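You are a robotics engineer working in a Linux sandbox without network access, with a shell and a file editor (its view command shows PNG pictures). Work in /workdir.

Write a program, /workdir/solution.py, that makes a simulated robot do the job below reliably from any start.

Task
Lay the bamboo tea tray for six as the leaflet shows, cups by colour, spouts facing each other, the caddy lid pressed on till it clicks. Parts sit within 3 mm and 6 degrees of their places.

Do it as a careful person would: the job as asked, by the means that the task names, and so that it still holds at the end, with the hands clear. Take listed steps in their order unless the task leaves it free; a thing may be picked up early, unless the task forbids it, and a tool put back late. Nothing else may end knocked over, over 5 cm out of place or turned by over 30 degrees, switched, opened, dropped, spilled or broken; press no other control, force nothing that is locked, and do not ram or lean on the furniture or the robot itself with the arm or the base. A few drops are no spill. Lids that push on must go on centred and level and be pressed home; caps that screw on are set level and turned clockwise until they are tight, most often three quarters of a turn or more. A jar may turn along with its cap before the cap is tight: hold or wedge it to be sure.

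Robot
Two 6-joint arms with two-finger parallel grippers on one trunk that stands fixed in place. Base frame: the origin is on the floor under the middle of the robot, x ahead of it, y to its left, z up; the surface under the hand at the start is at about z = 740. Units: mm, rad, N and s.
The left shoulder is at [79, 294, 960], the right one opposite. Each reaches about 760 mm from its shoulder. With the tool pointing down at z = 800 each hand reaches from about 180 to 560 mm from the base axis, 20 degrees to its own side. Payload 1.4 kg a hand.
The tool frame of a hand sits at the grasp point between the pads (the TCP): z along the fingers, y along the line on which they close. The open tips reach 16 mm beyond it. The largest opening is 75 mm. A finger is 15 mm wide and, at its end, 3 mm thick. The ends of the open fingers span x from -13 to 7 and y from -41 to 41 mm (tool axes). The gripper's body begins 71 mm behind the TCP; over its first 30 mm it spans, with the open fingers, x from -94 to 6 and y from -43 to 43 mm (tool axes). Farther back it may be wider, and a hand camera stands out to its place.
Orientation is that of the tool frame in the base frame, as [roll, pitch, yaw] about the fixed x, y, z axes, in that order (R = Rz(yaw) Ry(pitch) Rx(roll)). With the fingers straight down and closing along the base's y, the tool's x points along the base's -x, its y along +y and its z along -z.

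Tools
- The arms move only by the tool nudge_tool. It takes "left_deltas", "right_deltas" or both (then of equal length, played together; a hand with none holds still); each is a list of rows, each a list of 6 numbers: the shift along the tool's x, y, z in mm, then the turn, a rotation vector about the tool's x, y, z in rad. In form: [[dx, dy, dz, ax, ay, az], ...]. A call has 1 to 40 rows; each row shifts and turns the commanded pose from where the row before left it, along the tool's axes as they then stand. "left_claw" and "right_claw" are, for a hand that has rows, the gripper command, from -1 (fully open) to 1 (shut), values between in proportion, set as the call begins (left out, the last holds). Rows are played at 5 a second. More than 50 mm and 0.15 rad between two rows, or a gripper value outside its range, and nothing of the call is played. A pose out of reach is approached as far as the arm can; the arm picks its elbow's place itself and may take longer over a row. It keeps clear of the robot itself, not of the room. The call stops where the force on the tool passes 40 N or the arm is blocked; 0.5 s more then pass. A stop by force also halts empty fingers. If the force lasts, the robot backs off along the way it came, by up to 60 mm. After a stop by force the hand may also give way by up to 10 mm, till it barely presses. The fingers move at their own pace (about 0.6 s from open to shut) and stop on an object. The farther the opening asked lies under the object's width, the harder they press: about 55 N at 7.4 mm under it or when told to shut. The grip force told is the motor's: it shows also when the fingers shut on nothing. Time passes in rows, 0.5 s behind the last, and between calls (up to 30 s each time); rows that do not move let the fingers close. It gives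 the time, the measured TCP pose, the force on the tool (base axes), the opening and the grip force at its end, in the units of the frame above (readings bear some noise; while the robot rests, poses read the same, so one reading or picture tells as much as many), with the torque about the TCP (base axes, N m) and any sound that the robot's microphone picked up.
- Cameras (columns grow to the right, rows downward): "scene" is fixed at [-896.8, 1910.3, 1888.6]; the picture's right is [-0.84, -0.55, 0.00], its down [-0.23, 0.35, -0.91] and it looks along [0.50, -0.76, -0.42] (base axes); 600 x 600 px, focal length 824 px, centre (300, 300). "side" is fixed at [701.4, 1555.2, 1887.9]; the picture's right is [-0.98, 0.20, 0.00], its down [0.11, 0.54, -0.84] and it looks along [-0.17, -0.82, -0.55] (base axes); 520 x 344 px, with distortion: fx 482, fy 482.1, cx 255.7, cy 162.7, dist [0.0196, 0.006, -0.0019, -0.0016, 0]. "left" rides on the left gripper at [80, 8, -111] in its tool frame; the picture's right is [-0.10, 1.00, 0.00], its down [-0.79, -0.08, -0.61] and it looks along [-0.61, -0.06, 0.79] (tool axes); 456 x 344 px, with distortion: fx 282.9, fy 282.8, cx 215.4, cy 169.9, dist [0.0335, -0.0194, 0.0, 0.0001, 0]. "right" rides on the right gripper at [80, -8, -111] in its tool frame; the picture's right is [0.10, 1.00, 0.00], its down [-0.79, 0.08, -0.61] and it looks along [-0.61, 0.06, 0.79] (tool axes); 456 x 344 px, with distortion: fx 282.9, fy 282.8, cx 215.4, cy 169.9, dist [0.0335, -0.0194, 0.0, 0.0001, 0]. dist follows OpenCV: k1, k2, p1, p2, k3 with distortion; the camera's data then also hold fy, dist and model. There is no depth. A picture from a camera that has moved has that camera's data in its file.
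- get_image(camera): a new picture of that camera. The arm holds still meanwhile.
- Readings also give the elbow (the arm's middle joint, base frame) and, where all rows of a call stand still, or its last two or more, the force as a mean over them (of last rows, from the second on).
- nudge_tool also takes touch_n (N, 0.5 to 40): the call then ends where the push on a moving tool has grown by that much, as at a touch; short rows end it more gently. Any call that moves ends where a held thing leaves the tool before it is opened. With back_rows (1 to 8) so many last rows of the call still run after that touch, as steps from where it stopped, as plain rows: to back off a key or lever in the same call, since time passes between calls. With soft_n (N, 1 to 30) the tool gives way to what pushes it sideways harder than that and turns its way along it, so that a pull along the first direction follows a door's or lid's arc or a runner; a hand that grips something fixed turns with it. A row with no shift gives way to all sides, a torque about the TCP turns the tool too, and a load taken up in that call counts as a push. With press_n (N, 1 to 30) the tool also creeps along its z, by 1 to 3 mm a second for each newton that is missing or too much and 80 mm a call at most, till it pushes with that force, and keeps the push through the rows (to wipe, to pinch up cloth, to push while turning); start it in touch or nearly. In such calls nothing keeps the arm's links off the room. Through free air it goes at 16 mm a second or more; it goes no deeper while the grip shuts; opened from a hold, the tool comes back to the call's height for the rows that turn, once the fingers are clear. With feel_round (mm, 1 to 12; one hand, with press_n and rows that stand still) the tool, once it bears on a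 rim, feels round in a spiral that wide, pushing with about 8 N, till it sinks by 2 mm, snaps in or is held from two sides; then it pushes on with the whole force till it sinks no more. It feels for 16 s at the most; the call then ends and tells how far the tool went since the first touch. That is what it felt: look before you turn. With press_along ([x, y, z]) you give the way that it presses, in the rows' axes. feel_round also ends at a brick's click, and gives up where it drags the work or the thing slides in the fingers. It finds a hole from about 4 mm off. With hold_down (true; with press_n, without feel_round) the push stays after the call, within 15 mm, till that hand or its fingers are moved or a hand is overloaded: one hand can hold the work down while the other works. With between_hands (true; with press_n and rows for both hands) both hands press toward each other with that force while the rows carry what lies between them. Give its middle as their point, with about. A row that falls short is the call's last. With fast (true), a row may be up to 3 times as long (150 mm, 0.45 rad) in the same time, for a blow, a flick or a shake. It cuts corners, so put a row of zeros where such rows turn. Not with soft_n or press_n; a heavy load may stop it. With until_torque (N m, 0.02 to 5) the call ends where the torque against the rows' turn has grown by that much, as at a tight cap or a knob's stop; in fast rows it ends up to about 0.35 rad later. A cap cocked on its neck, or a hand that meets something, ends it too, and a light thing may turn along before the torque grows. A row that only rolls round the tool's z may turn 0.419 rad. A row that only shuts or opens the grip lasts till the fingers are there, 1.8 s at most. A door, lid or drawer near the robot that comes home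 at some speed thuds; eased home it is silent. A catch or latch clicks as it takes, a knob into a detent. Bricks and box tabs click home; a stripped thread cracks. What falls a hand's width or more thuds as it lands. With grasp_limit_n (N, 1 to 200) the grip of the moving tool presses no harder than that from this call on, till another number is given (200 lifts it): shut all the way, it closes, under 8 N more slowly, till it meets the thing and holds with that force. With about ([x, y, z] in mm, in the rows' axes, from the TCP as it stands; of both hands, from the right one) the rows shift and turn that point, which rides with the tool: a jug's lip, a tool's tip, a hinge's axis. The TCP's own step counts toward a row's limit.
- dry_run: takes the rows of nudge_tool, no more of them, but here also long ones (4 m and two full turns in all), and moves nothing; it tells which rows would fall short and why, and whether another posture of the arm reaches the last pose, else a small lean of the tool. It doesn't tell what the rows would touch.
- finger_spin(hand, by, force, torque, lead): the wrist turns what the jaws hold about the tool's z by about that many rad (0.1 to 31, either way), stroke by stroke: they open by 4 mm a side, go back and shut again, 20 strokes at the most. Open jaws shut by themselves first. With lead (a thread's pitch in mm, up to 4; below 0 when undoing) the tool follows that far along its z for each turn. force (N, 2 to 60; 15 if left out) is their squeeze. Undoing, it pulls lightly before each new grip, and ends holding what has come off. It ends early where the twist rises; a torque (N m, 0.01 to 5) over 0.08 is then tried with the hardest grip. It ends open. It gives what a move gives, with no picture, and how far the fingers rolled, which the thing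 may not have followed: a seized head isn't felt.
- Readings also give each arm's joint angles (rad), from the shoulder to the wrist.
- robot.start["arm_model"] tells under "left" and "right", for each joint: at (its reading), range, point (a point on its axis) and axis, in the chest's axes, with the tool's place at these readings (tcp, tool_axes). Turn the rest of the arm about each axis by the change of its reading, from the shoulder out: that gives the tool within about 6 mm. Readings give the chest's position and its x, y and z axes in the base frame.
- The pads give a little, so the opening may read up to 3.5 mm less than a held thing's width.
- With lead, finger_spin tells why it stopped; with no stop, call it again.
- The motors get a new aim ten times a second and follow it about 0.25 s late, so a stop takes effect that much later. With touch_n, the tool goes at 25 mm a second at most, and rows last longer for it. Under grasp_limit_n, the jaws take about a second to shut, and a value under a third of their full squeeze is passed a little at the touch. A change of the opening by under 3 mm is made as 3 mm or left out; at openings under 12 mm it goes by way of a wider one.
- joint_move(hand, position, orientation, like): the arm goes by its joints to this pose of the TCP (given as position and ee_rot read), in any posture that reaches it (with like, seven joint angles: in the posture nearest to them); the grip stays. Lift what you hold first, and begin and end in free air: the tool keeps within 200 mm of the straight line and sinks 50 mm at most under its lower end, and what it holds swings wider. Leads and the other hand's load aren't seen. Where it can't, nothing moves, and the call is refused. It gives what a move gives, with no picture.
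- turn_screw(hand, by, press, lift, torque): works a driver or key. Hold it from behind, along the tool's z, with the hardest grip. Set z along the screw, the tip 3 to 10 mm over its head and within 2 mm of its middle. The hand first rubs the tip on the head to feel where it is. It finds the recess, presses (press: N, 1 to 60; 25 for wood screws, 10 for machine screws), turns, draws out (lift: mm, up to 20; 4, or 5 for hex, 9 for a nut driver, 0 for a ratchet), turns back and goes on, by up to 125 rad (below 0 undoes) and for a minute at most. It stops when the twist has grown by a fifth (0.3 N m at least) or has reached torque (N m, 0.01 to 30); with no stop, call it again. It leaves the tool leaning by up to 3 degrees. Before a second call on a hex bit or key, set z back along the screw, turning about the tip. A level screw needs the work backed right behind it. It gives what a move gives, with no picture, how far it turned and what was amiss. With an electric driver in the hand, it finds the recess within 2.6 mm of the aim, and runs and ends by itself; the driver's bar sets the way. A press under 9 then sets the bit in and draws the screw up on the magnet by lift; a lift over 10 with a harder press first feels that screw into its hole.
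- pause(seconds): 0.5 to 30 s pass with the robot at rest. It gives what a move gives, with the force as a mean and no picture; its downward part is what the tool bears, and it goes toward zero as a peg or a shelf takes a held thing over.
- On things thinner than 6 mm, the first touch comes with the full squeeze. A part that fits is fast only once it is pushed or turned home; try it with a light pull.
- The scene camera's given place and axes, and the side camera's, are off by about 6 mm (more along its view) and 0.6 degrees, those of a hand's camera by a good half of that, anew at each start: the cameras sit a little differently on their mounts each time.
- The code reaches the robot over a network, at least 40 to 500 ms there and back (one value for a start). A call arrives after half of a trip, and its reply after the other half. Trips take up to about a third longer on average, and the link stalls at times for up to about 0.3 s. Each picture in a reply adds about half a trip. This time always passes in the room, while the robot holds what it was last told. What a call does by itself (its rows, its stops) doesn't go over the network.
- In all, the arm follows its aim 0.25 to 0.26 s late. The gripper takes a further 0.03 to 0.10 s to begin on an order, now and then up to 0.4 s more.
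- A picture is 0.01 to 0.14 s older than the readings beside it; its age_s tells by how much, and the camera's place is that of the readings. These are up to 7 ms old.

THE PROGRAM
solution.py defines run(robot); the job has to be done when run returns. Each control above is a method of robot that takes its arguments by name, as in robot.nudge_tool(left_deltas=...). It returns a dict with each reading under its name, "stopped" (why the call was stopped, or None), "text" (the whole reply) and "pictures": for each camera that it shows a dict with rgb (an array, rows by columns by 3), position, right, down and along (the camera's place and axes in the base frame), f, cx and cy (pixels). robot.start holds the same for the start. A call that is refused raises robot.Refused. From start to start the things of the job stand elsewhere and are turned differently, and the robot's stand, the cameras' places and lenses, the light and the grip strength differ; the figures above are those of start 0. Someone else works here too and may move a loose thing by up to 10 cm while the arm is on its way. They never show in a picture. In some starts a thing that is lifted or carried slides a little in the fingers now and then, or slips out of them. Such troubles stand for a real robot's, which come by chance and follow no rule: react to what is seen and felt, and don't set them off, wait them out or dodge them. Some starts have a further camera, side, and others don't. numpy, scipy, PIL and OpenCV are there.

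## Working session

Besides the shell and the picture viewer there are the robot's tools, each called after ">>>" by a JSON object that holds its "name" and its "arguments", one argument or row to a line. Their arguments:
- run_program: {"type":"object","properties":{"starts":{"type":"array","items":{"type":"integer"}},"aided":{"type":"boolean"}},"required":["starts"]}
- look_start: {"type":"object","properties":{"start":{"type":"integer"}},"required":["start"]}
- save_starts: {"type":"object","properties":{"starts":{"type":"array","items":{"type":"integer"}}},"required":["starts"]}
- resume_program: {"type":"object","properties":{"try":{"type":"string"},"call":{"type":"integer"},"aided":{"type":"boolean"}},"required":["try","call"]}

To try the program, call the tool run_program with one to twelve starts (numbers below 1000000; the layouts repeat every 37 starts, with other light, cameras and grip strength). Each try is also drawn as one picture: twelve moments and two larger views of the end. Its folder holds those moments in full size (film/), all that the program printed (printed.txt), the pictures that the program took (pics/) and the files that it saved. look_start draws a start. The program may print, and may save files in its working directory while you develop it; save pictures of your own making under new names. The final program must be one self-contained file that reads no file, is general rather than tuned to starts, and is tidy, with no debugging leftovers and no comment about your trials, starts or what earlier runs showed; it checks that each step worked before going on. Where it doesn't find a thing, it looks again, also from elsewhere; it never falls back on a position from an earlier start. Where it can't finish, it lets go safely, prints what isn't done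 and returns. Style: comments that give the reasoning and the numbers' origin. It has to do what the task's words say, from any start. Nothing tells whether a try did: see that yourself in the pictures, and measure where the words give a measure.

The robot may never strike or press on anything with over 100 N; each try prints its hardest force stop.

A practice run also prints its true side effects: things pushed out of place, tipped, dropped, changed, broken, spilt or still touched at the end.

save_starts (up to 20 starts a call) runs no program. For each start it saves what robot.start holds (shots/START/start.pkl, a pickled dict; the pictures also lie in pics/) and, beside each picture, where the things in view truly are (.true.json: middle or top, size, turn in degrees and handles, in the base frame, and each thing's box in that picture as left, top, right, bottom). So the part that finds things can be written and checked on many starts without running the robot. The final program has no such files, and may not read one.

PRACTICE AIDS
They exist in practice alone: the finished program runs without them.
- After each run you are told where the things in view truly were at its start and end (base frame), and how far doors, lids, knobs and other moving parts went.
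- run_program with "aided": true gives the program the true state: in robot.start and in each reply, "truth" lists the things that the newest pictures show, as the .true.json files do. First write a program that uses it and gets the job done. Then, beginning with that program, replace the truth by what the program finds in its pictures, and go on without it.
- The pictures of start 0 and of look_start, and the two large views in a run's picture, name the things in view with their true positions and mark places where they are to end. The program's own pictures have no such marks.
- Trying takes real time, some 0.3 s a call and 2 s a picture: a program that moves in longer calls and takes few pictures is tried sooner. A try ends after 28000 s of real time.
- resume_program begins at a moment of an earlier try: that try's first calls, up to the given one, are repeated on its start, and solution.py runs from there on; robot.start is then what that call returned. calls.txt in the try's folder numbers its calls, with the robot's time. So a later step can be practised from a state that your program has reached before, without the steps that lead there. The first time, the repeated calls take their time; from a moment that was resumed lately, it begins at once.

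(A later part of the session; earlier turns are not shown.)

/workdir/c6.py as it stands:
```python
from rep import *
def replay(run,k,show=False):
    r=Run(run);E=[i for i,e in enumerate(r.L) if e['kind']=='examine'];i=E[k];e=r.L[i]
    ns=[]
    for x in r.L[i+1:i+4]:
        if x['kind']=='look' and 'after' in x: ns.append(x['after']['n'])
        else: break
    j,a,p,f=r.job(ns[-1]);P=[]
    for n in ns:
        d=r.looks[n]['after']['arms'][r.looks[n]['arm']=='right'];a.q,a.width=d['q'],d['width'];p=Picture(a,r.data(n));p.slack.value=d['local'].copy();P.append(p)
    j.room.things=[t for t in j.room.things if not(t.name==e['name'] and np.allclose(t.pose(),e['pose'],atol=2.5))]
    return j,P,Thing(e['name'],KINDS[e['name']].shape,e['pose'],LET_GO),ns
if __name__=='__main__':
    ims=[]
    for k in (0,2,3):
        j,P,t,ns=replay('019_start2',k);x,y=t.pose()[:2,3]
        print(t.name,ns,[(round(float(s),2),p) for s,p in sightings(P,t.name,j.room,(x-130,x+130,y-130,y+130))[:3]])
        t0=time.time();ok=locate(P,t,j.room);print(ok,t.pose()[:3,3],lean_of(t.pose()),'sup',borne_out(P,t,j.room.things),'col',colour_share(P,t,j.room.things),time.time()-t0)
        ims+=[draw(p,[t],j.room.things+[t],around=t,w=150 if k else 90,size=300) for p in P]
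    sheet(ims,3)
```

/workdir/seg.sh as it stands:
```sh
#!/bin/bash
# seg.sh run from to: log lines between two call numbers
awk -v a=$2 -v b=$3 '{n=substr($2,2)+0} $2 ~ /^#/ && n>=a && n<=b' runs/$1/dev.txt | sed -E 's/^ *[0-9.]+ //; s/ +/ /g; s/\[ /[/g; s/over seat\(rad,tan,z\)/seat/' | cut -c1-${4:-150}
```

```bash
cd /workdir; cat src/70_watching.py src/20_arm.py
```

```text
# ---------------------------------------------------------------------------
# Keeping track: the first survey, a look before each step, and the search for what has gone.
# ---------------------------------------------------------------------------

# Views for the left arm (place, heading, tilt, opening), mirrored for the right one. The first show the
# tray from differing postures, the others the table beside it; shut fingers hide other strips than open ones.
SURVEY = [((300, 140, 965), -0.55, 0.05, 75), ((340, -30, 900), -0.25, 0.3, 75), ((440, 130, 920), -1.3, 0.1, 75),
          ((520, 190, 915), 0.9, 0.2, 13), ((480, 290, 920), 0.0, 0.25, 13), ((320, 320, 970), 0.0, 0.05, 13),
          ((310, 190, 960), 1.25, 0.0, 13), ((430, 370, 930), 0.0, 0.1, 75), ((250, 370, 950), 0.0, -0.1, 75)]
# Places whose wide views cover the table, in the order of a round.
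ROUND = [(x, y * sign, TABLE) for sign in (1, -1) for x, y in
         ((300, 200), (300, 420), (480, 440), (650, 400), (620, 200), (450, 220), (450 + 150 * sign, 0))]
# Ways to look at a place, the best first: the hand's tilt, and by what factor it then stands farther off.
OUTLOOKS = (0.2, 1), (0, 1), (0.45, 1.1), (0.55, 1.45), (0.7, 1.8), (-0.25, 1)
CLOSE, WIDE = 260.0, 370.0  # distances of the camera; even from close by the fingertips are above all things
# The arms work lower down than they were calibrated, where their model errs by some mm more.
AT_WORK = Picture.SLACK * [1, 1, 1, 1.5, 1.5, 1.5, 30, 15, 15]
FAILED, STOPPED = 0.8, 8.0  # weights of mishaps: a step that did not work, and a way on which the arm met something


def viewpoints(room, arm, place, distance):
    """Poses from which this hand sees a place from sides well apart, each with a rank (0 is best)."""
    bearing, columns, found = math.atan2(*(place - arm.base)[1::-1]), room.columns(), []
    # The line of sight passes short of the fingertips, or of what they hold.
    slant, distance = (0.24, distance + 60) if arm.holds else (0.44, distance)
    eye = distance * np.array([math.sin(slant), 0, -math.cos(slant)])
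    for turn in (0, 0.8, -0.8, 0.4, -0.4, 1.2, -1.2, 1.6, -1.6):
        for rank, (tilt, farther) in enumerate(OUTLOOKS):
            frame = tool_pose(place, bearing + turn, tilt)
            tool = frame @ pose(farther * eye - arm.told_mount[:3, 3])
            if (all(abs(wrap(heading_of(tool) - heading_of(other))) > 0.6 for _, other in found)
                    and sight_past_platform(apply(frame, eye), place) > 5 and arm.reaches(tool)
                    and room.misgivings(arm, tool) < STOPPED
                    and room.clearance(arm, tool, OPENING, columns, held=arm.holds) > 15):
                found.append((rank + 2 * bool(arm.holds), tool))
    return found


def take_bearings(picture, landmarks, scene):
    """Fit the hand's pose to things that are known, searching farther afield if they don't bear it out at first."""
    slack, start = picture.slack, picture.slack.value
    best = (0.0, start)
    for reaches in (COARSE[1:], (24, 20) + COARSE):
        slack.value = start.copy()
        fit([picture], landmarks, [slack], reaches, scene)
        found, total = np.sum([(0, 1)] + [support([picture], thing, scene) for thing in landmarks], axis=0)
        # The arm errs by under 9 mm; if it seems to be more, a thing has moved.
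        if math.dist(picture.tool()[:3, 3], picture.arm.tool()[:3, 3]) < 9 and found / total > 1.1 * best[0]:
            best = (found / total, slack.value)
        if best[0] > 0.55:
            break
    slack.value = best[1]


class Watcher:
    """Knows where everything is, and moves the hands about among it."""

    def __init__(self, robot):
        self.robot, self.arms = robot, [Arm(robot, "left"), Arm(robot, "right")]
        self.room = None
        self.lost = []  # parts that have gone and are yet to be searched for: their names and last places

    def picture(self, arm):
        """A stretched arm may still creep on after a move; the picture is then taken again."""
        for attempt in range(4):
            if attempt:
                arm.take_reading(self.robot.pause(seconds=0.5), arm.q[0])
            data = self.robot.get_image(camera=arm.name)["pictures"][arm.name]
            if math.dist(data["position"], apply(arm.reading, arm.told_eye)) < 1.3:
                break
        return Picture(arm, data)

    def survey(self):
        """Calibrate both arms and find the tray and the parts; False if the pictures don't agree."""
        self.room, pictures, trays = None, [], []
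        views = {arm: [self.picture(arm)] for arm in self.arms}
        self.arms[1].glide(self.arms[1].park)
        for arm in self.arms:
            for (x, y, z), heading, tilt, width in SURVEY:
                arm.glide(tool_pose([x, y * arm.sign, z], heading * arm.sign, tilt), claw=claw_for(width))
                views[arm].append(self.picture(arm))
            arm.glide(arm.park)
            calibrate_mount(arm, views[arm])
            trays.append(calibrate_joints(arm, views[arm]))
            pictures += views[arm]
        if any(seen is None for seen in trays) or flat_distance(*trays) > 25:
            return False
        # Each arm's errors are bent until it sees the tray midway between the two findings.
        common = upright((trays[0][:3, 3] + trays[1][:3, 3]) / 2, yaw_of(blend(*trays, 0.5)))
        tray = Thing("tray", Tray())
        for arm, seen in zip(self.arms, trays):
            tray.put(seen, (0.1, 0.1, 0.1, 0.0005, 0.0005, 0.0005))
            offset = inverse(seen) @ common
            tray.error.mean = np.concatenate([offset[:3, 3], turn_of(offset[:3, :3])])
            fit(views[arm], [tray], [tray.error, arm.joint_error] + [one.slack for one in views[arm]], (6, 6, 4, 3))
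            calibrate_colour(arm, views[arm], tray)
        tray.put(common, TRAY_SPREAD)
        self.room = Room(tray)
        self.adjust(pictures, FINE)
        # A tray that was moved meanwhile leaves some pictures at odds with the rest.
        if any(total > 100 and found < PRESENT * total for found, total in (support([one], tray) for one in pictures)):
            return False
        self.room.measure(pictures)
        for _ in range(2):
            if self.find_missing(pictures):
                self.adjust(pictures, COARSE[2:])
        for thing in self.room.things:
            if not thing.tray:
                thing.put(thing.pose(), TRAY_SEEN if thing is tray else SEEN)
        self.lost = [(name, None) for name, count in self.missing().items() for _ in range(count)]
        return True

    def adjust(self, pictures, reaches):
        """Fit all things and both arms' errors to all pictures at once."""
        things = self.room.things
        unknowns = [thing.error for thing in things] + [picture.slack for picture in pictures]
        unknowns += [error for arm in self.arms for error in (arm.joint_error, arm.mount_error)]
        fit(pictures, things, unknowns, reaches, things, fingers=True)

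    def missing(self):
        counts = {name: kind.count - len(self.room.named(name)) for name, kind in KINDS.items()}
        return {name: count for name, count in counts.items() if count}

    def brush_places(self):
        """Little of the brush differs from the table in colour, so it is looked for in its stand first."""
        return [shifted(stand.pose(), 5 * UP) for stand in self.room.named("brush stand") if "brush" in self.missing()]

    def find_missing(self, pictures):
        """Add the missing parts that these pictures show standing on the table, and return them."""
        room, known = self.room, len(self.room.things)
        wanted = {name: count for name, count in self.missing().items() if name != "brush"}
        room.things += find_parts(pictures, wanted, room) if wanted else []
        for place in self.brush_places():
            brush = Thing("brush", BRUSH, place, (1.5, 1.5, 0.5, 0.04, 0.04, 0.1))
            views = best_views(pictures, brush, room.things)
            fit(views, [brush], [brush.error], FINE, room.things)
            if borne_out(views, brush, room.things) > 0.3:
                room.things.append(brush)
        return room.things[known:]

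    def look(self, arm, focus=None, judging=True):
        """Take a picture and bring up to date where the hand is, how it holds its part, and all in view.

        Only the `focus` is followed if it has moved by more than a few mm. Other things are
        then put in doubt, unless not `judging` because an unknown thing may be hiding them."""
        picture, scene, tray, held = self.picture(arm), self.room.things, self.room.tray, arm.holds
        slack, verdicts = picture.slack, {}
        slack.value, slack.spread = arm.local_error.copy(), AT_WORK
        if held:
            verdicts[held] = borne_out([picture], held, scene) > SURE or refit_held(picture, held, scene)
        in_view = [thing for thing in scene if not thing.hand and len(picture.outline(thing, scene)[0]) >= 12]
        take_bearings(picture, in_view, scene)
        if focus:
            spread = np.maximum(focus.error.spread, ON_TABLE if lean_of(focus.pose()) < FALLEN else 0)
            verdicts[focus] = refit([picture], focus, scene, spread, [pose()] + [pose(6 * way) for way in circle(4)])
        in_view = [thing for thing in in_view + [held] if thing and verdicts.get(thing, True)]
        before = {thing: thing.error.value.copy() for thing in in_view}
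        fit([picture], in_view, [slack] + [thing.error for thing in in_view], FINE, scene)
        arm.local_error = slack.value
        for thing in in_view:
            found, total = support([picture], thing, scene)
            judged = judging and thing.name in KINDS and math.dist(picture.camera()[:3, 3], thing.pose()[:3, 3]) < 400
            if found < ABSENT * total:
                thing.error.value = before[thing]
            if ((judged or thing is tray) and thing.false_alarms < 3
                    and total >= 40 and not ABSENT * total < found < PRESENT * total):
                verdicts.setdefault(thing, found > PRESENT * total)
        tray.doubted = not verdicts.pop(tray, not tray.doubted)
        for thing, there in verdicts.items():
            if not (thing.tray and tray.doubted):
                thing.doubted = not there
        return picture

    def check(self, arm, focus=None, base=None):
        """Look, and break off the step if something is not where it was.

        With a part in the hand, only that part, the tray and the `base` that it is to go on matter."""
        self.look(arm, focus)
        if arm.holds and arm.holds.doubted:
            arm.grip(0)
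            self.went(arm, True)
        for thing in (arm.holds, self.room.tray, base) if arm.holds else self.room.things:
            if thing and thing.doubted:
                raise Trouble("the " + thing.name + " is not where it was")

    def travel(self, arm, goal, width=None):
        """Park the other arm and move this one to a pose, setting the opening of its empty fingers."""
        for other in self.arms:
            if other is not arm and flat_distance(other.tool(), other.park) > 25:
                self.drive(other, other.park)
        self.drive(arm, goal, width)

    def drive(self, arm, goal, width=None):
        if flat_distance(arm.tool(), goal) > 60:
            arm.local_error = np.zeros(9)  # it held for the old posture only
        options = {} if width is None or arm.holds else {"claw": claw_for(width)}
        width = max(arm.width, width) if options else arm.width
        self.went(arm, arm.steer(route(self.room, arm, goal, width), **options), goal)

    def went(self, arm, completed, goal=None):
        """Check a move: that the part is still in the fingers, and that nothing stopped the arm."""
        part = arm.holds
        if part and not completed:
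            arm.grip(0)  # gives empty fingers the time to shut
        if part and arm.width < KINDS[part.name].width / 3:
            there = part.pose()
            fall = max(part.shape.lowest(there) - self.room.top_under(there[:3, 3]), 0)
            self.room.settle(part, shifted(there, -fall * UP), LET_GO)
            arm.holds, part.doubted = None, True
            raise Trouble("the " + part.name + " slipped out of the fingers")
        if not completed:
            self.room.mishaps.append((arm, arm.tool() if goal is None else goal, STOPPED))
            raise Trouble("the " + arm.name + " arm was stopped")

    def views_of(self, place, distance, count=1, judging=True):
        """Look at a place from up to so many sides, with the hand that sees it best."""
        place = np.maximum(place, [-np.inf, -np.inf, TABLE + 25])
        options = {arm: viewpoints(self.room, arm, place, distance)[:count] for arm in self.arms}
        arm = max(self.arms, key=lambda arm: (sum(10 - rank for rank, _ in options[arm]), arm.sign * place[1]))
        pictures = []
        for _, tool in options[arm]:
            with contextlib.suppress(Trouble):  # a view that can't be reached is done without
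                self.travel(arm, tool, OPENING)
                pictures.append(self.look(arm, judging=judging))
        return pictures

    def relocate_tray(self):
        """Find the tray anew; what lies on it has gone along."""
        tray, before = self.room.tray, self.room.tray.pose()
        for offset in np.vstack([ORIGIN, 80 * circle(4)]):
            for picture in self.views_of(before[:3, 3] + offset, WIDE):
                picture.slack.value, picture.arm.local_error = np.zeros(9), np.zeros(9)
                guesses = [pose()] + [inverse(tray.pose()) @ guess for guess in tray_guesses(picture, 3)]
                if refit([picture], tray, self.room.things, TRAY_SPREAD, guesses):
                    tray.false_alarms += flat_distance(before, tray.pose()) < 5
                    tray.doubted = False
                    return
        raise Trouble("the tray can't be found")

    def examine(self, part, follow=True):
        """Look at a part from three sides and note how it stands or lies; False if it isn't there."""
        room, known, before = self.room, self.room.things, part.pose()
        room.things = [thing for thing in known if thing is not part]
        pictures = self.views_of(apply(before, part.shape.middle), CLOSE, 3, judging=False)
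        if room.tray.doubted:
            room.things = known
            raise Trouble("the tray is not where it was")
        evidence = locate(pictures, part, room) if pictures else 0.0
        there, spread = part.pose(), LYING
        moved = math.dist(there[:3, 3], before[:3, 3])
        # The leaflet's print can mimic over half of an outline, so a new place needs more evidence.
        if (evidence < (PRESENT if part in known and moved < 8 else 0.63)
                or any(math.dist(other.pose()[:3, 3], there[:3, 3]) < 8 for other in room.named(part.name))):
            return False
        if follow and math.dist(apply(there, part.shape.middle), apply(before, part.shape.middle)) > 25:
< truncated lines 256-307 >
...--------------------------------------------------
# The arms. Joint vectors are (azimuth, shoulder, elbow, pitch, side, roll).
# ---------------------------------------------------------------------------

# Link lengths, from robot.start["arm_model"].
SHOULDER_OUT, UPPER_ARM, FOREARM, WRIST_LINK, FOREARM_KINK = 20.0, 264.0, 252.2, 74.0, 0.24
WRIST_IN_TOOL = np.array([-44.0, 0.0, -166.3])
# The joints' ranges, less a margin for their zero errors and for friction.
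JOINT_LOW = np.array([-2.0, -1.0, 0.58, -1.40, -1.30, -1.90])
JOINT_HIGH = np.array([2.0, 1.9, 2.90, 1.44, 1.30, 1.90])
# The azimuth has this much play to either side of its reading (seen in pictures).
BACKLASH = 0.0028
# How far a joint's command leads before friction lets it move, measured with
# slow steps to and fro. The shoulder's share grows with the load on it.
FRICTION = np.array([0.0040 + BACKLASH, 0.0155, 0.0080, 0.0065, 0.0065, 0.0065])
TURNING = 0.001  # a joint's lead changes sides while its goal turns back by twice this
# After this long a way in one direction a joint trails its command evenly; it then ends within 0.6 mm.
RUN_UP = np.array([0.009, 0.015, 0.009, 0.008, 0, 0])
# N mm for a radian between command and joint, from the force read while pressing on something firm.
STIFFNESS = np.array([80, 80, 80, 10, 10, 10]) * 1000.0
# What the readings leave out, as means and spreads over calibrations of both arms:
# six zero errors, the sag of shoulder, elbow and wrist, the base's shift and lean.
ERROR_MEAN = np.array([0, 0.008, -0.003, 0.016, 0.004, 0, 0.004, 0.035, 0.011, -0.008, -2.2, 0, -2.6, 0, -0.0145])
ERROR_SPREAD = [0.003, 0.007, 0.003, 0.035, 0.025, 0.045, 0.004, 0.018, 0.003, 0.003, 1, 1.5, 1.5, 0.003, 0.006]
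PLATFORM = np.array([172.0, 470.0, 840.0])  # front, half width and top of the plate that bears the arms
OPENING = 75.0
ORIGIN = np.zeros(3)


class Arm:
    """One arm: its kinematics, their calibration, and moves that allow for friction."""

    def __init__(self, robot, name):
        self.robot, self.name = robot, name
        self.sign = 1 if name == "left" else -1
        self.base = np.array([60.0, 300.0 * self.sign, 960.0])
        # The camera's place in the tool frame, as the robot reports it.
        self.told_mount = pose([80.4, 7.9 * self.sign, -110.75 - 0.85 * self.sign],
                               rpy(-0.6587, 0, math.pi / 2 + 0.0976 * self.sign))
        self.mount_error = Unknown([3.0, 2.5, 3.5, 0.004, 0.004, 0.004])
        self.joint_error = Unknown(ERROR_SPREAD)
        self.local_error = np.zeros(9)  # what the latest picture added to these: six joint errors and a shift
        self.park = tool_pose([270, 370 * self.sign, 960], 0, 0.1)  # out of the other arm's way, clear of the wall
        self.holds = None
        self.table_colour = None  # as this hand's camera renders it
        self.clicked = False  # a catch was heard during one of its moves
        self.take_reading(robot.start, None)
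        self.told_eye = apply(inverse(self.reading), robot.start["pictures"][name]["position"])
        self.start_afresh()

    def forward(self, q):
        azimuth, shoulder, elbow, pitch, side, roll = q
        upper = math.pi / 2 - shoulder
        fore = upper - elbow + FOREARM_KINK
        tilt = math.pi - shoulder - elbow - pitch
        out = (SHOULDER_OUT + UPPER_ARM * math.cos(upper) + FOREARM * math.cos(fore)
               + WRIST_LINK * math.sin(tilt))
        up = UPPER_ARM * math.sin(upper) + FOREARM * math.sin(fore) - WRIST_LINK * math.cos(tilt)
        axes = (rot([0, 0, azimuth]) @ rot([0, -tilt, 0]) @ rot([side, 0, 0])
                @ rot([0, 0, -roll])) * [-1, 1, -1]
        wrist = self.base + [out * math.cos(azimuth), out * math.sin(azimuth), up]
        return pose(wrist - axes @ WRIST_IN_TOOL, axes)

    def joints(self, tool):
        """Inverse kinematics; beyond the reach the elbow comes out straight."""
        x, y, z = tool[:3, 3] + tool[:3, :3] @ WRIST_IN_TOOL - self.base
        azimuth = math.atan2(y, x)
        cos, sin = math.cos(azimuth), math.sin(azimuth)
        (bx, by, bz), (fx, fy, fz) = tool[:3, 0], tool[:3, 2]
        side = math.asin(max(-1.0, min(1.0, fy * cos - fx * sin)))
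        tilt = math.atan2(fx * cos + fy * sin, -fz)
        out = math.hypot(x, y) - WRIST_LINK * math.sin(tilt) - SHOULDER_OUT
        up = z + WRIST_LINK * math.cos(tilt)
        bend = math.acos(max(-1.0, min(1.0, (out * out + up * up - UPPER_ARM ** 2 - FOREARM ** 2)
                                       / (2 * UPPER_ARM * FOREARM))))
        shoulder = math.pi / 2 - math.atan2(up, out) - math.atan2(
            FOREARM * math.sin(bend), UPPER_ARM + FOREARM * math.cos(bend))
        elbow = bend + FOREARM_KINK
        ahead = -(bx * cos + by * sin) * math.cos(tilt) - bz * math.sin(tilt)
        roll = math.atan2((by * cos - bx * sin) / max(math.cos(side), 1e-6), ahead)
        return np.array([azimuth, shoulder, elbow, math.pi - tilt - shoulder - elbow, side, roll])

    def reaches(self, tool, margin=0.0):
        q = self.joints(inverse(self.footing()) @ tool)
        return bool(np.all(q > JOINT_LOW + margin) and np.all(q < JOINT_HIGH - margin))

    def error_at(self, q):
        """True joint angles minus read ones: zero errors, and sag in step with the weight's lever."""
        error = ERROR_MEAN + self.joint_error.value
        fore = math.sin(q[1] + q[2] - FOREARM_KINK)
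        hand = math.sin(q[1] + q[2] + q[3])
        loads = [math.sin(q[1]) + 0.6 * fore + 0.2 * hand - 1.0, fore + 0.3 * hand - 1.0,
                 hand - 0.3, math.sin(q[4])]
        return error[:6] + np.concatenate([[-0.3 * error[4]], error[6:10] * loads, [0]])

    def footing(self):
        """The error of the arm's base. The wrist's zero errors hardly move the tips of
        a hand in its usual posture: each comes with a shift that makes up for it."""
        error = ERROR_MEAN + self.joint_error.value
        lean = rot([error[13], error[14], 0])
        shift = error[10:13] + [229 * error[3], -43 * error[4] - 25 * error[5], 0]
        return pose(self.base + shift - lean @ self.base, lean)

    def mount(self):
        error = self.mount_error.value
        return pose(self.told_mount[:3, 3] + error[:3], rot(error[3:]) @ self.told_mount[:3, :3])

    def tool_at(self, q, local_error=None):
        error = self.local_error if local_error is None else local_error
        return shifted(self.footing() @ self.forward(q + self.error_at(q) + error[:6]), error[6:])

    def tool(self):
        """Where the tool truly is, as far as is known."""
        return self.tool_at(self.q)

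    def reading_for(self, tool):
        true = self.joints(inverse(self.footing()) @ shifted(tool, -self.local_error[6:])) - self.local_error[:6]
        return true - self.error_at(true - self.error_at(true))

    def take_reading(self, reply, came_from):
        """Note a reply; within its play the azimuth stays toward where it `came_from`."""
        self.reading = pose(reply[self.name + "_position"], rpy(*reply[self.name + "_ee_rot"]))
        self.q = self.joints(self.reading)
        if came_from is not None:
            self.q[0] += np.clip(came_from - self.q[0], -BACKLASH, BACKLASH)
        self.width = reply[self.name + "_width"]
        self.force = np.array(reply[self.name + "_wrist_force"])

    def start_afresh(self):
        """The robot's commanded pose can't be read; at the start and after a stop it lies near the arm."""
        self.goal = self.trail = self.q  # the readings that the command is to bring about, and a little behind them
        self.command = self.forward(self.q)

    def lead(self, goal):
        """How far each joint's command has to lead this goal, toward the side to which it last turned."""
        self.trail = np.clip(self.trail, goal - TURNING, goal + TURNING)
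        load = [1, 0.6 + 0.7 * math.sin(max(goal[1], 0.0)), 1, 1, 1, 1]
        return FRICTION * load * (goal - self.trail) / TURNING

    def play(self, commands, **options):
        """Send commanded joint vectors as rows; False if the robot stopped early."""
        rows, azimuth = [], self.q[0]
        for command in commands:
            # Drawn along on a longer leash than the true one, this ends on the side the joint came from.
            azimuth = np.clip(azimuth, command[0] - 0.012, command[0] + 0.012)
            start, goal = self.command, self.forward(command)
            step = inverse(start) @ goal
            parts = 1 + int(max(np.linalg.norm(step[:3, 3]) / 49, np.linalg.norm(turn_of(step[:3, :3])) / 0.147))
            for between in [blend(start, goal, (i + 1) / parts) for i in range(parts - 1)] + [goal]:
                step, self.command = inverse(self.command) @ between, between
                rows.append([*step[:3, 3].tolist(), *turn_of(step[:3, :3]).tolist()])
        return all(self.send(rows[first:first + 40], azimuth, **options) for first in range(0, len(rows), 40))

    def send(self, rows, came_from, claw=None, **options):
        if claw is not None:
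            options[self.name + "_claw"] = claw
        try:
            reply = self.robot.nudge_tool(**{self.name + "_deltas": rows}, **options)
        except self.robot.Refused:
            self.start_afresh()
            return False
        self.take_reading(reply, came_from)
        self.clicked |= "snap" in reply["text"] or "click" in reply["text"]
        completed = not reply["stopped"] and "out of reach" not in reply["text"]
        if not completed:
            self.start_afresh()
        return completed

    def follow(self, goals, **options):
        """Move through these joint readings, one row each; False if the robot stopped early."""
        self.goal = goals[-1]
        return self.play([goal + self.lead(goal) for goal in goals], **options)

    def learn(self, point, hopped=False):
        """After a free move, put what the arm has missed its goal by down to the command.

        Up to 2.5 mm of a miss is the scatter of joints that stick and slip. A hop
        repeats a third of that the next time, and three quarters across the arm."""
        reached, meant = self.forward(self.q), self.forward(self.goal)
        miss, turn = apply(reached, point) - apply(meant, point), turn_of(meant[:3, :3].T @ reached[:3, :3])
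        if not hopped and np.linalg.norm(turn) > 0.015:  # less is within the wrist's friction
            self.command = self.command @ about(point, 0.7 * turn)
        shares = np.maximum(1 - 2.5 / max(np.linalg.norm(miss), 2.5), hopped * np.array([0.35, 0.75, 0.35]))
        axes = rot(self.q[0] * UP)
        self.command = shifted(self.command, axes @ (shares * (miss @ axes)))

    def steer(self, goals, **options):
        """Follow these goals through free air."""
        completed = self.follow(goals, **options)
        if completed:
            self.learn(self.foot())
        return completed

    def foot(self):
        """The middle of the held part's underside in the tool frame, or else the TCP."""
        return self.holds.pose(np.eye(4))[:3, 3] if self.holds else ORIGIN

    def aim(self):
        """Where the tool is meant to be."""
        return self.tool_at(self.goal)

    def line(self, start, goal, pace):
        """Joint readings for a straight move, at most `pace` mm a row."""
        turn = np.linalg.norm(turn_of(start[:3, :3].T @ goal[:3, :3]))
        length = max(np.linalg.norm(goal[:3, 3] - start[:3, 3]), 320 * turn)
        return [self.reading_for(blend(start, goal, share)) for share in paced(length, pace)]

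    def glide(self, goal, pace=40.0, **options):
        return self.steer(self.line(self.aim(), goal, pace), **options)

    def bringing(self, point, place):
        """The readings that bring a point of the tool frame to a place, with side and roll left as they are.

        Joints that rest add no scatter of their own, so this is the way to make fine moves."""
        ways = np.array([[1, 0, 0, 0, 0, 0], [0, 1, 0, -1, 0, 0], [0, 0, 1, -1, 0, 0]])
        q = self.goal
        for _ in range(4):
            here, *moved = [apply(self.tool_at(q + 1e-4 * way), point) for way in (0, *ways)]
            step = np.linalg.solve((moved - here).T / 1e-4, place - here)
            q = np.clip(q + step @ ways, JOINT_LOW - 0.1, JOINT_HIGH + 0.05)
        if np.linalg.norm(apply(self.tool_at(q), point) - place) > 1:
            raise Trouble("a place is out of the " + self.name + " arm's reach")
        return q

    def hop(self, point, place):
        """Bring a point of the tool frame down to a place from about 10 mm above it.

        Joints that would hardly turn on that way stick where they happen to be. Taken back by
        a run-up first, they come in from the same side each time and follow small corrections."""
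        goal = self.bringing(point, place)
        way = goal - self.bringing(point, place + 10 * UP)
        start = goal - np.where(way > 0.001, 1, -1) * np.maximum(np.abs(way), RUN_UP)
        distance = np.linalg.norm(apply(self.tool_at(start), point) - apply(self.aim(), point))
        goals = [self.goal + share * (start - self.goal) for share in paced(distance, 14) + [1]]
        self.trail = np.concatenate([self.trail[:4], goal[4:]])  # side and roll rest best without a lead
        completed = self.follow(goals + [start + share * (goal - start) for share in (0.25, 0.5, 0.7, 0.85, 0.95, 1)])
        if completed:
            self.learn(point, hopped=True)
        return completed

    def step(self, point, rise):
        """Move a point of the tool frame straight up or down by a few mm, where it may be in touch."""
        goal = self.bringing(point, apply(self.aim(), point) + rise * UP)
        return self.follow([self.goal + share * (goal - self.goal) for share in paced(abs(rise), 1.5 + abs(rise) / 5)])

    def push(self, point, force):
        """Press straight down with a point of the tool frame that already touches.

        Each joint's command leads by its share of the load over its stiffness. A command
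        that only went down would push sideways too, as the wrist is far the softest."""
        heights = np.array([apply(self.forward(self.goal + 1e-4 * way), point)[2] for way in (0, *np.eye(6))])
        command = self.goal - force * (heights[1:] - heights[0]) / 1e-4 / STIFFNESS
        return self.play([command, command])

    def grip(self, width, **options):
        """Set the fingers' opening with the arm's command at rest."""
        self.send([[0.0] * 6], self.q[0], claw_for(width), **options)


def paced(length, pace):
    """Shares of a way at the end of each row.

    The soft arm swings with a period of 0.5 to 0.8 s. It hardly overshoots if speed is gained and lost over that time."""
    rows = 1 + int(length / pace)
    easing = [0.2, 0.3, 0.3, 0.2] if length / rows > 5 else [1]
    return list(np.cumsum(np.convolve(np.ones(rows) / rows, easing)))


def claw_for(width):
    return float(np.clip(1 - 2 * width / OPENING, -1, 1))
```

```bash
cd /workdir; sed -n 250,306p src/70_watching.py; ./seg.sh 030_start4 354 392 190; cat rep.py | head -60
```

```text
        moved = math.dist(there[:3, 3], before[:3, 3])
        # The leaflet's print can mimic over half of an outline, so a new place needs more evidence.
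        if (evidence < (PRESENT if part in known and moved < 8 else 0.63)
                or any(math.dist(other.pose()[:3, 3], there[:3, 3]) < 8 for other in room.named(part.name))):
            return False
        if follow and math.dist(apply(there, part.shape.middle), apply(before, part.shape.middle)) > 25:
            return self.examine(part, False)  # it was seen only from the side of the pictures
        for level in (TABLE, TABLE + Tray.FLOOR, TABLE + Tray.DECK):
            if abs(there[2, 3] - level) < 2.9 and lean_of(there) * part.shape.ball < 2.5:
                there, spread = upright([*apply(there, part.shape.middle)[:2], level], yaw_of(there)), SEEN
        room.settle(part, there, spread)
        room.things.append(part)
        part.doubted = False
        part.false_alarms += moved < 3
        return True

    def search(self, name, last_place=None):
        """Look for a missing part, round its last place first and then all over the table; True if it is found."""
        room, kind, pictures, tried = self.room, KINDS[name], [], []
        if name == "brush":
            for stand in room.named("brush stand"):  # it may have been moved along with that
                place = stand.pose()[:3, 3]
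                if not self.examine(stand):
                    self.search(stand.name, place)
            if any(self.examine(Thing(name, BRUSH, place, LET_GO)) for place in self.brush_places()):
                return True
        places = ROUND if last_place is None else [*last_place + 90 * circle(4), *ROUND]
        for number, place in enumerate(places, 1):
            pictures += self.views_of(place, WIDE)
            for score, point in sightings(pictures, name, room, room.area())[:5] if pictures else []:
                # Faint traces of the colour are followed up only when nothing better has turned up.
                if (score > 0.3 or number == len(places)) and all(math.dist(point[:2], one) > 30 for one in tried):
                    tried.append(point[:2])
                    if self.examine(Thing(name, kind.shape, resting_poses(kind, point, room)[0], LET_GO)):
                        return True
        return False

    def clear_doubts(self):
        """Find out about all that is in doubt, from the bottom up, and then search for what has gone."""
        room = self.room
        for _ in range(30):
            doubted = [thing for thing in room.standing() if thing.doubted]
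            if room.tray.doubted:
                self.relocate_tray()
            elif doubted:
                part = min(doubted, key=lambda thing: thing.pose()[2, 3])
                last_place = part.pose()[:3, 3]
                if not self.examine(part):
                    self.lost.append((part.name, last_place))
            elif self.lost:
                if self.lost[-1][0] in self.missing():
                    self.search(*self.lost[-1])
                self.lost.pop()
            else:
                return


#354 move 7 sh 0.98 steer err [-0.4 -1.3 0.7] turn 4
#354 PRESS True
#354 PLAN brush [550.6 323.8 744.8] left cost 2.9 tilt 0.60 
#355 move 15 sh -0.15 steer err [-2.3 -1. 1.1] turn 8
#356 move 16 sh 0.58 steer err [1.1 -0.5 0.7] turn 10
#357 look tool[0.1 -0.7 0.7] focus[0. 0.1 0.1] sup 61/78 tray 0/0 
#358 move 11 sh 0.60 hop err [1.2 -1.2 0.4] turn 8
#359 move 11 sh 0.61 hop err [0.2 -0.4 -2. ] turn 8
#360 move 3 sh 0.62 step err [0.8 -0.3 0.6] turn 7
#361 move 3 sh 0.64 step err [0.3 -0.3 0.4] turn 7
#362 move 4 sh 0.66 step err [1.3 -0.4 1.4] turn 8
#363 move 3 sh 0.68 step err [0.2 -0.3 0.1] turn 7
#364 move 3 sh 0.70 step err [1. -0.3 0.5] turn 7
#365 move 2 sh 0.70 step err [-0.1 -0.5 -0.1] turn 9
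#365 lower -0.3
#366 grip 0 -> 17.3 force [0.9 0.2 0.9]
#367 move 7 sh 0.61 steer err [0.3 -0.3 -0.1] turn 6
#368 move 22 sh 1.07 steer err [-2.3 1.3 -1.3] turn 9
#369 look tool[0.6 -0.3 1.3] held[-1.4 0.2 -1.9][-0.1 0.1 0.1] sup 42/62 | seat[-1.4 1.5 75.1] lean 0.4 tray 33/44 
#369 line up [0. 0. 0.] q [-74.4 106.6 60.5 90.4 0.7 -5.7]
#370 move 8 sh 1.04 steer err [-0.2 1. 3.6] turn 9
#371 look tool[-0.1 0.4 0.3] held[-0.2 -0. 0.1][0. -0.3 -0. ] sup 44/62 | seat[-0.4 0.9 19. ] lean 0.8 tray 58/100 ['pitcher']
#372 move 11 sh 1.07 hop err [0.5 1.2 -0.2] turn 5
#373 look tool[-0.4 0.2 -0.1] held[-3. -0.4 1.4][0.5 -5.7 -0.3] sup 48/62 | seat[3.1 0.8 4.7] lean 6.1 tray 64/103 ['pitcher']
#374 move 7 sh 1.03 steer err [-1.7 -0.2 -1.5] turn 4
#374 PRINT Trying again, as the brush has shifted in the fingers.
#375 move 23 sh -0.07 steer err [0.4 1. -0.1] turn 9
#376 move 15 sh 0.95 steer err [0.3 -1.6 -1.1] turn 7
#377 look tool[0.2 -0.2 -0.1] tray 136/192 
#378 move 11 sh 0.66 steer err [0.5 0.6 1.1] turn 10
#379 look tool[0.1 -0.8 -0.6] tray 226/294 
#380 move 17 sh 0.75 steer err [-0.8 -1.3 -0.3] turn 8
#381 look tool[0.3 0.4 0.1] tray 139/189 
#381 EXAMINED pitcher False [540.2 -29.4 756.1] -> [703.5 -145.4 799.7] lean 138
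#381 SEARCH pitcher [540.2 -29.4 756.1]
#382 move 14 sh 0.35 steer err [0. -1.6 0.3] turn 7
#383 look tool[1.3 -0.1 0.6] tray 102/173 
#384 move 10 sh 0.63 steer err [1.5 -1. 2. ] turn 6
#385 look tool[1.2 -0.1 0.8] tray 101/156 
#386 move 10 sh 0.92 steer err [1.2 -0.7 0.9] turn 10
#387 look tool[0.9 -1.1 0.1] tray 182/250 
#388 move 18 sh 0.76 steer err [-3. -2. -2.2] turn 15
#389 look tool[0.1 0.1 -0.9] tray 120/179 
#389 EXAMINED pitcher False [578. 1. 762.] -> [578. 1. 762.] lean 0
#390 move 12 sh 0.65 steer err [0.7 -0.5 1.2] turn 13
#391 look tool[1.3 -0.1 1.4] tray 65/73 
#391 EXAMINED pitcher False [623. 145. 740.] -> [680.5 217. 740.9] lean 17
#392 move 17 sh -0.15 steer err [0.6 1.3 -3.5] turn 16
# development: rebuild a job's state at a logged look
from lib import *
_src=open('/workdir/devdrv.py').read();exec(_src[_src.index('def snap(j)'):_src.index('def _wrap(')]);_T={'n':0,'t':0}
class Run:
    def __init__(s,name):
        s.dir=glob.glob(f'/workdir/runs/{name}')[0];s.L=pickle.load(open(s.dir+'/log.pkl','rb'))
        s.looks={e['after']['n']:e for e in s.L if e['kind']=='look' and 'after' in e}
        calls=[int(l.split()[0]) for l in open(s.dir+'/calls.txt') if 'get_image' in l]
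        fs=sorted((f for f in glob.glob(s.dir+'/pics/*.json') if '/000_' not in f and 'true' not in f),key=lambda f:int(os.path.basename(f).split('_')[0]))
        s.files=dict(zip(calls,fs))
    def data(s,n):
        d=json.load(open(s.files[n]));d['rgb']=np.ascontiguousarray(cv2.imread(s.files[n][:-4]+'png')[:,:,::-1]);return d
    def job(s,n,when='after'):
        j=Job(FakeRobot());e=s.looks[n];restore(j,pickle.loads(pickle.dumps(e[when])));a=j.arms[e['arm']=='right']
        j.picture=lambda arm:Picture(arm,s.data(n));p=j.picture(a);p.slack.value=a.local_error.copy()
        return j,a,p,(None if e['focus'] is None else j.room.things[e['focus']])
    def show(s,n,k=1.0,**kw):
        j,a,p,f=s.job(n);im=draw(p,j.room.things,j.room.things,k=k,**kw);cv2.putText(im,str(n),(4,14),0,.5,(255,255,0),1);return im
```

```bash
cd /workdir; cat devdrv.py; cat g9.py; cat g7.py; cat lib.py
```

```text
# ---- development driver (not part of the final program) ----
import pickle, traceback, time as _time
np.set_printoptions(precision=1, suppress=True, linewidth=200)
_LOG = []; _T = {"t": 0.0, "n": 0, "cap": 2100}; _OUT = []; _PR = []
class _Cap(BaseException): pass
def say(*a):
    _OUT.append("%6.1f #%d " % (_T["t"], _T["n"]) + " ".join(str(x) for x in a))
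def _flush():
    open("dev.txt", "w").write("\n".join(_OUT) + "\n"); pickle.dump(_LOG, open("log.pkl", "wb"))
_print = print
def print(*a):
    say("PRINT", *a); _PR.append(" ".join(a))
class _Rob:
    def __init__(s, r):
        s._r = r; s.start = dict(r.start); s.Refused = r.Refused
        if "left" not in s.start.get("pictures", {}) or "right" not in s.start["pictures"]:
            s.start["pictures"] = {h: dict(position=apply(pose(s.start[h + "_position"], rpy(*s.start[h + "_ee_rot"])), [80.5, y, z])) for h, y, z in (("left", 7.8, -111.6), ("right", -7.9, -110))}
    def __getattr__(s, k):
        def f(**kw):
            if _T["t"] > _T["cap"]: raise _Cap()
            r = getattr(s._r, k)(**kw); _T["n"] += 1; _T["t"] = r.get("time_s", _T["t"])
            extra = [l for l in r["text"].split("\n") if ":" not in l or l.startswith(("sound", "heard"))]
            if k == "pause": say("  PAUSE")
            if r["stopped"] or (extra and k != "get_image"): say("  REPLY", r["stopped"], extra)
            return r
        return f
def snap(j):
    T = j.room.things if j.room else []
    ix = lambda t: T.index(t) if t in T else None
    return dict(n=_T["n"], t=_T["t"],
        arms=[dict(q=a.q, goal=a.goal, command=a.command, trail=a.trail, width=a.width, local=a.local_error.copy(), mount=a.mount_error.value.copy(), joint=a.joint_error.value.copy(), colour=a.table_colour, holds=ix(a.holds)) for a in j.arms],
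        things=[(t.name, t.rest, t.error.value.copy(), t.error.spread, t.hand and t.hand.name, bool(t.tray), t.false_alarms, t.doubted) for t in T],
        room={k: v for k, v in vars(j.room).items() if k not in ("tray", "things", "mishaps")} if j.room else None,
        clicked=j.clicked, seats=[ix(s.part) for s in j.seats])
def restore(j, s):
    arms = {a.name: a for a in j.arms}; T = []
    for name, rest, val, spread, hand, tray, fa, *d in s["things"]:
        t = Thing(name, Tray() if name == "tray" else HOLDER if name == "holder" else KINDS[name].shape, rest, spread, arms.get(hand), T[0] if tray else None)
        t.error.value = val.copy(); t.false_alarms = fa; t.doubted = bool(d and d[0]); T.append(t)
    j.room = Room(T[0]); j.room.things = T; vars(j.room).update(s["room"]); j.seats = leaflet_seats(T[0])
    for a, d in zip(j.arms, s["arms"]):
        a.q, a.width, a.local_error, a.table_colour = d["q"], d["width"], np.r_[d["local"], 0, 0, 0][:9], d["colour"]
        a.goal, a.command, a.trail = d["goal"], d["command"], d.get("trail", d["goal"])
        a.mount_error.value, a.joint_error.value = d["mount"], d["joint"]; a.holds = None if d["holds"] is None else T[d["holds"]]
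    for seat, i in zip(j.seats, s["seats"]): seat.part = None if i is None else T[i]
    j.clicked = s.get("clicked", False)
def _wrap(cls, name, before=None, after=None):
    old = getattr(cls, name)
    def f(self, *a, **k):
        c = before(self, *a, **k) if before else None
        r = old(self, *a, **k)
        if after: after(self, r, c, *a, **k)
        return r
    setattr(cls, name, f)
def _lb(j, arm, focus=None, **k):
    e = dict(kind="look", arm=arm.name, focus=j.room.things.index(focus) if focus else None, before=snap(j)); _LOG.append(e)
    return e, arm.tool(), focus and focus.pose(), arm.holds and inverse(arm.tool()) @ arm.holds.pose()
def _la(j, pic, c, arm, focus=None, **k):
    e, tool, f0, h0 = c; e["after"] = snap(j); S = j.room.things; pic.number = _T["n"]
    txt = "  look tool%s" % (arm.tool() - tool)[:3, 3]
    if focus: txt += " focus%s sup %d/%d" % ((focus.pose() - f0)[:3, 3], *support([pic], focus, S))
    if arm.holds:
        h = inverse(arm.tool()) @ arm.holds.pose()
        txt += " held%s%s sup %d/%d" % ((h - h0)[:3, 3], np.degrees(turn_of(h[:3, :3] @ h0[:3, :3].T)), *support([pic], arm.holds, S))
        if _T.get("seat"):
            o = arm.holds.pose(); g = _T["seat"].pose(); d = (o - g)[:3, 3] @ rot([0, 0, arm.q[0]])
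            txt += " | over seat(rad,tan,z)%s lean %.1f" % (d - _T["seat"].depth * UP, np.degrees(lean_of(o)))
    say(txt, "tray %d/%d" % support([pic], S[0], S), [t.name for t in S if t.doubted] or "")
_wrap(Watcher, "look", _lb, _la)
def _pa(j, m, c, p, seat=None):
    _T["seat"] = seat if m.spot is None else None
    say("PLAN", p.name, p.pose()[:3, 3], "held" if p.hand else "", m.arm and m.arm.name, "cost %.1f" % m.cost, "" if m.grasp is None else "tilt %.2f" % tilt_of(m.grasp), "" if m.spot is None else "via %s lean %.2f" % (m.spot[:3, 3], m.lean), "RIGHTING" if m.heading is None else "")
_wrap(Job, "plan", None, _pa)
def _fb(j, seat):
    _LOG.append(dict(kind="fill", seat=j.seats.index(seat), before=snap(j))); _flush()
_wrap(Job, "serve", _fb)
_wrap(Arm, "grip", None, lambda a, r, c, w, **k: say("  grip", round(w), "->", a.width, "force", a.force))
def _ca(a, r, c, goals, **k):
    e = (apply(a.tool(), a.foot()) - apply(a.aim(), a.foot())) @ rot([0, 0, a.q[0]])
    say("  move", len(goals), "sh %.2f" % a.q[1], _T.get("kind", ""), "err", e, "turn %.0f" % (1000 * np.linalg.norm(turn_of(a.tool()[:3, :3] @ a.aim()[:3, :3].T))))
_wrap(Arm, "follow", None, _ca)
def _sa(j, r, c, part, move, seat):
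    o = inverse(seat.pose()) @ part.pose()
    say("SITS", part.name, not part.doubted, o[:3, 3], "nominal %.1f" % flat_distance(part.pose(), seat.nominal()), "lean %.1f" % np.degrees(lean_of(o)), "yaw %.1f" % np.degrees(yaw_of(o)) if part.shape.tubes else "", "hops", _T.get("hops"), "dips", _T.get("dips"))
_wrap(Handler, "insert", lambda j, *a: _T.update(dips=0, hops=0), _sa)
_wrap(Handler, "line_up", lambda j, arm, seat, h, aim: (_T.update(dips=_T.get("dips", 0) + 1), say("  line up", aim, "q", 100 * arm.q)))
_wrap(Arm, "hop", lambda a, *r: _T.update(hops=_T.get("hops", 0) + 1, kind="hop"))
_wrap(Arm, "step", lambda a, *r: _T.update(kind="step"))
_wrap(Arm, "steer", lambda a, *r, **k: _T.update(kind="steer"))
_wrap(Handler, "lower", None, lambda j, r, c, *a: say("  lower %.1f" % r))
_wrap(Arm, "push", None, lambda a, r, c, p, f: say("  push", f, a.force))
_wrap(Handler, "press", None, lambda j, r, c, *a: say("PRESS", r))
_wrap(Watcher, "survey", None, lambda j, r, c: say("SURVEY", r, j.room and (j.missing(), j.room.tray.pose()[:2, 3], round(np.degrees(yaw_of(j.room.tray.pose()))))))
def _eb(j, p, *a):
    _LOG.append(dict(kind="examine", name=p.name, pose=p.pose(), before=snap(j))); return p.pose()
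_wrap(Watcher, "examine", _eb, lambda j, r, c, p, *a: say("EXAMINED", p.name, r, c[:3, 3], "->", p.pose()[:3, 3], "lean %.0f" % np.degrees(lean_of(p.pose()))))
_wrap(Watcher, "relocate_tray", lambda j: j.room.tray.pose(), lambda j, r, c: say("TRAY", (j.room.tray.pose() - c)[:3, 3], "%.1f" % np.degrees(yaw_of(inverse(c) @ j.room.tray.pose()))))
_wrap(Watcher, "search", lambda j, *w: say("SEARCH", *w), lambda j, r, c, *w: say("SEARCHED", r, j.missing()))
def run(robot):
    j = Job(_Rob(robot))
    try:
        DEV(j)
    except (Exception, _Cap):
        say(traceback.format_exc()); _print(traceback.format_exc()[-400:])
    _LOG.append(dict(kind="end", before=snap(j)))
    _flush(); _print("t=%.0f" % _T["t"], "troubles", len(_PR) - 1, _PR[-1:] )
def DEV(j): j.do()
from rep import *
import sys
r=Run(sys.argv[1]);ims=[r.show(int(n),k=0.88) for n in sys.argv[2:]]
sheet(ims,3)
from c6 import *
import sys
run=sys.argv[1];r=Run(run);E=[e for e in r.L if e['kind']=='examine'];ims=[]
for k in (map(int,sys.argv[2:]) if sys.argv[2:] else range(len(E))):
    try: j,P,t,ns=replay(run,k)
    except Exception as e: print(k,'no pictures');continue
    b=t.pose()[:3,3];t0=time.time();ok=locate(P,t,j.room);S=j.room.things
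    print(k,t.name,ns,b.round(),'-> ev %.2f'%ok,apply(t.pose(),t.shape.middle).round(),'lean %.0f'%np.degrees(lean_of(t.pose())),'sup %.2f'%borne_out(P,t,S),[len(p.outline(t,S)[0]) for p in P],'%.1fs'%(time.time()-t0))
    if ok>0.5 and len(ims)<18: ims+=[draw(p,[t],S+[t],around=t,w=0,size=200) for p in (P*3)[:3]]
if ims: sheet(ims,6)
# development: load src/*.py into one namespace, plus drawing helpers
import glob,pickle,json,time,os,sys
for _f in sorted(glob.glob('/workdir/src/*.py')): exec(compile(open(_f).read(),_f,'exec'))
np.set_printoptions(precision=2,suppress=True,linewidth=190)
class FakeRobot:
    def __init__(s): s.start=pickle.load(open('/workdir/shots/0/start.pkl','rb'))
def mkarms():
    r=FakeRobot();return {h:Arm(r,h) for h in('left','right')}
def told_q(a,d):
    u,_,vt=np.linalg.svd(np.array([d['right'],d['down'],d['along']]).T)
    return a.joints(pose(d['position'],u@vt)@inverse(a.told_mount))
def load_survey(path):
    L=pickle.load(open(path,'rb'));arms=mkarms();P=[]
    for l in L:
        a=arms[l['h']];a.width=l['w']
        if 'q' in l: a.q=l['q']-np.eye(6)[0]*(BACKLASH*np.sign(l['lead'][0]) if '/008' in path else 0)
        else: a.q=told_q(a,l['pic'])
        p=Picture(a,l['pic']);p.log=l;P.append(p)
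    return arms,P
def truth(s):
    seen={}
    for f in glob.glob(f'/workdir/shots/{s%37}/pics/*.true.json'):
        for t in json.load(open(f))['things']: seen[(t['name'],tuple(t['centre']))]=t
    return list(seen.values())
def draw(p,things,scene=(),k=1,around=None,w=110,gamma=.75,size=None,mask=False):
    rgb=p.rgb
    if mask: rgb=np.where(p.free[...,None]>0,rgb,rgb//2+np.array([0,0,60],'u1'))
    if around is not None:
        tool=p.tool();c=apply(inverse(p.camera())@around.pose(tool),around.shape.middle);x,y=p.project(c)
        w=w or 2.15*around.shape.ball*283/c[2]
        k=(size/w) if size else k
        M=np.array([[-k,0,k*(x+w/2)],[0,-k,k*(y+w/2)]]);sh=(size or int(w*k),)*2
    else:
        H,W=rgb.shape[:2];M=np.array([[-k,0,k*(W-1)],[0,-k,k*(H-1)]],float);sh=(int(W*k),int(H*k))
    im=cv2.warpAffine((255*(rgb/255.)**gamma).astype('u1'),M,sh,flags=cv2.INTER_CUBIC)
    for t in things:
        _,px,_=p.outline(t,scene)
        for u in px@M[:,:2].T+M[:,2]:
            if np.all(abs(u)<3000): cv2.circle(im,tuple(np.round(u*8).astype(int).tolist()),7,(0,255,255),-1,cv2.LINE_AA,3)
    return im
def sheet(ims,n,name='/workdir/v/a.png'):
    ims=list(ims)
    while len(ims)%n: ims.append(ims[0]*0)
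    cv2.imwrite(name,np.vstack([np.hstack(ims[i:i+n]) for i in range(0,len(ims),n)])[:,:,::-1])
SV=[1,2,5,6,11,12,13,16,17,20,21,23]
def ray(p,uv):
    xy=(np.array(uv,float)-p.centre)/p.focal;x=xy.copy();k=p.distortion
    for _ in range(4): r2=(x**2).sum(-1,keepdims=True);x=xy/(1+k[0]*r2+k[1]*r2*r2)
    C=p.camera();d=C[:3,:3]@np.r_[x,1];return C[:3,3],d/np.linalg.norm(d)
def tri(obs):
    A=0;b=0
    for p,uv in obs:
        o,d=ray(p,uv);M=np.eye(3)-np.outer(d,d);A=A+M;b=b+M@o
    return np.linalg.solve(A,b)
def sideview(p,T,half=40,top=80,k=4,axis=None,prof=None):
    C=p.camera();d=T[:3,3]-C[:3,3];up=T[:3,2]
    e=np.cross(d,up) if axis is None else axis;e/=np.linalg.norm(e)
    rs=np.arange(-half,half,1/k);zs=np.arange(top,-10,-1/k)
    X=T[:3,3]+rs[None,:,None]*e+zs[:,None,None]*up
    im=p.colours(p.project(apply(inverse(C),X)),p.rgb);im=(255*(im/255.)**.7).astype('u1')
    for r in range(-half//10*10,half,10):
        for z in range(0,top,10): cv2.circle(im,(int((r+half)*k),int((top-z)*k)),2 if r==0 or z==0 else 1,(0,255,255),-1)
    if prof is not None:
        for sg in(1,-1): cv2.polylines(im,[np.int32(np.c_[(sg*prof[:,0]+half)*k,(top-prof[:,1])*k]*8)],False,(255,255,0),1,cv2.LINE_AA,3)
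    return im
def plot(series,w=420,h=260,title='',lines=True):
    """series: list of (x,y,colour)"""
    im=np.full((h,w,3),255,'u1');X=np.concatenate([s[0] for s in series]);Y=np.concatenate([s[1] for s in series])
    x0,x1,y0,y1=X.min(),X.max(),Y.min(),Y.max();f=lambda x,y:np.c_[(np.asarray(x)-x0)/(x1-x0+1e-9)*(w-50)+40,h-20-(np.asarray(y)-y0)/(y1-y0+1e-9)*(h-40)].astype(np.int32)
    if y0<0<y1: cv2.polylines(im,[f([x0,x1],[0,0])],False,(190,190,190))
    for x,y,c in series:
        if lines: cv2.polylines(im,[f(x,y)],False,c,1,cv2.LINE_AA)
        for u in f(x,y): cv2.circle(im,tuple(u.tolist()),2,c,-1)
    for t,u in(('%.3g'%y1,(0,24)),('%.3g'%y0,(0,h-20)),('%.3g'%x0,(35,h-4)),('%.3g'%x1,(w-45,h-4)),(title,(70,12))): cv2.putText(im,t,u,0,.42,(0,0,0),1,cv2.LINE_AA)
    return im
```

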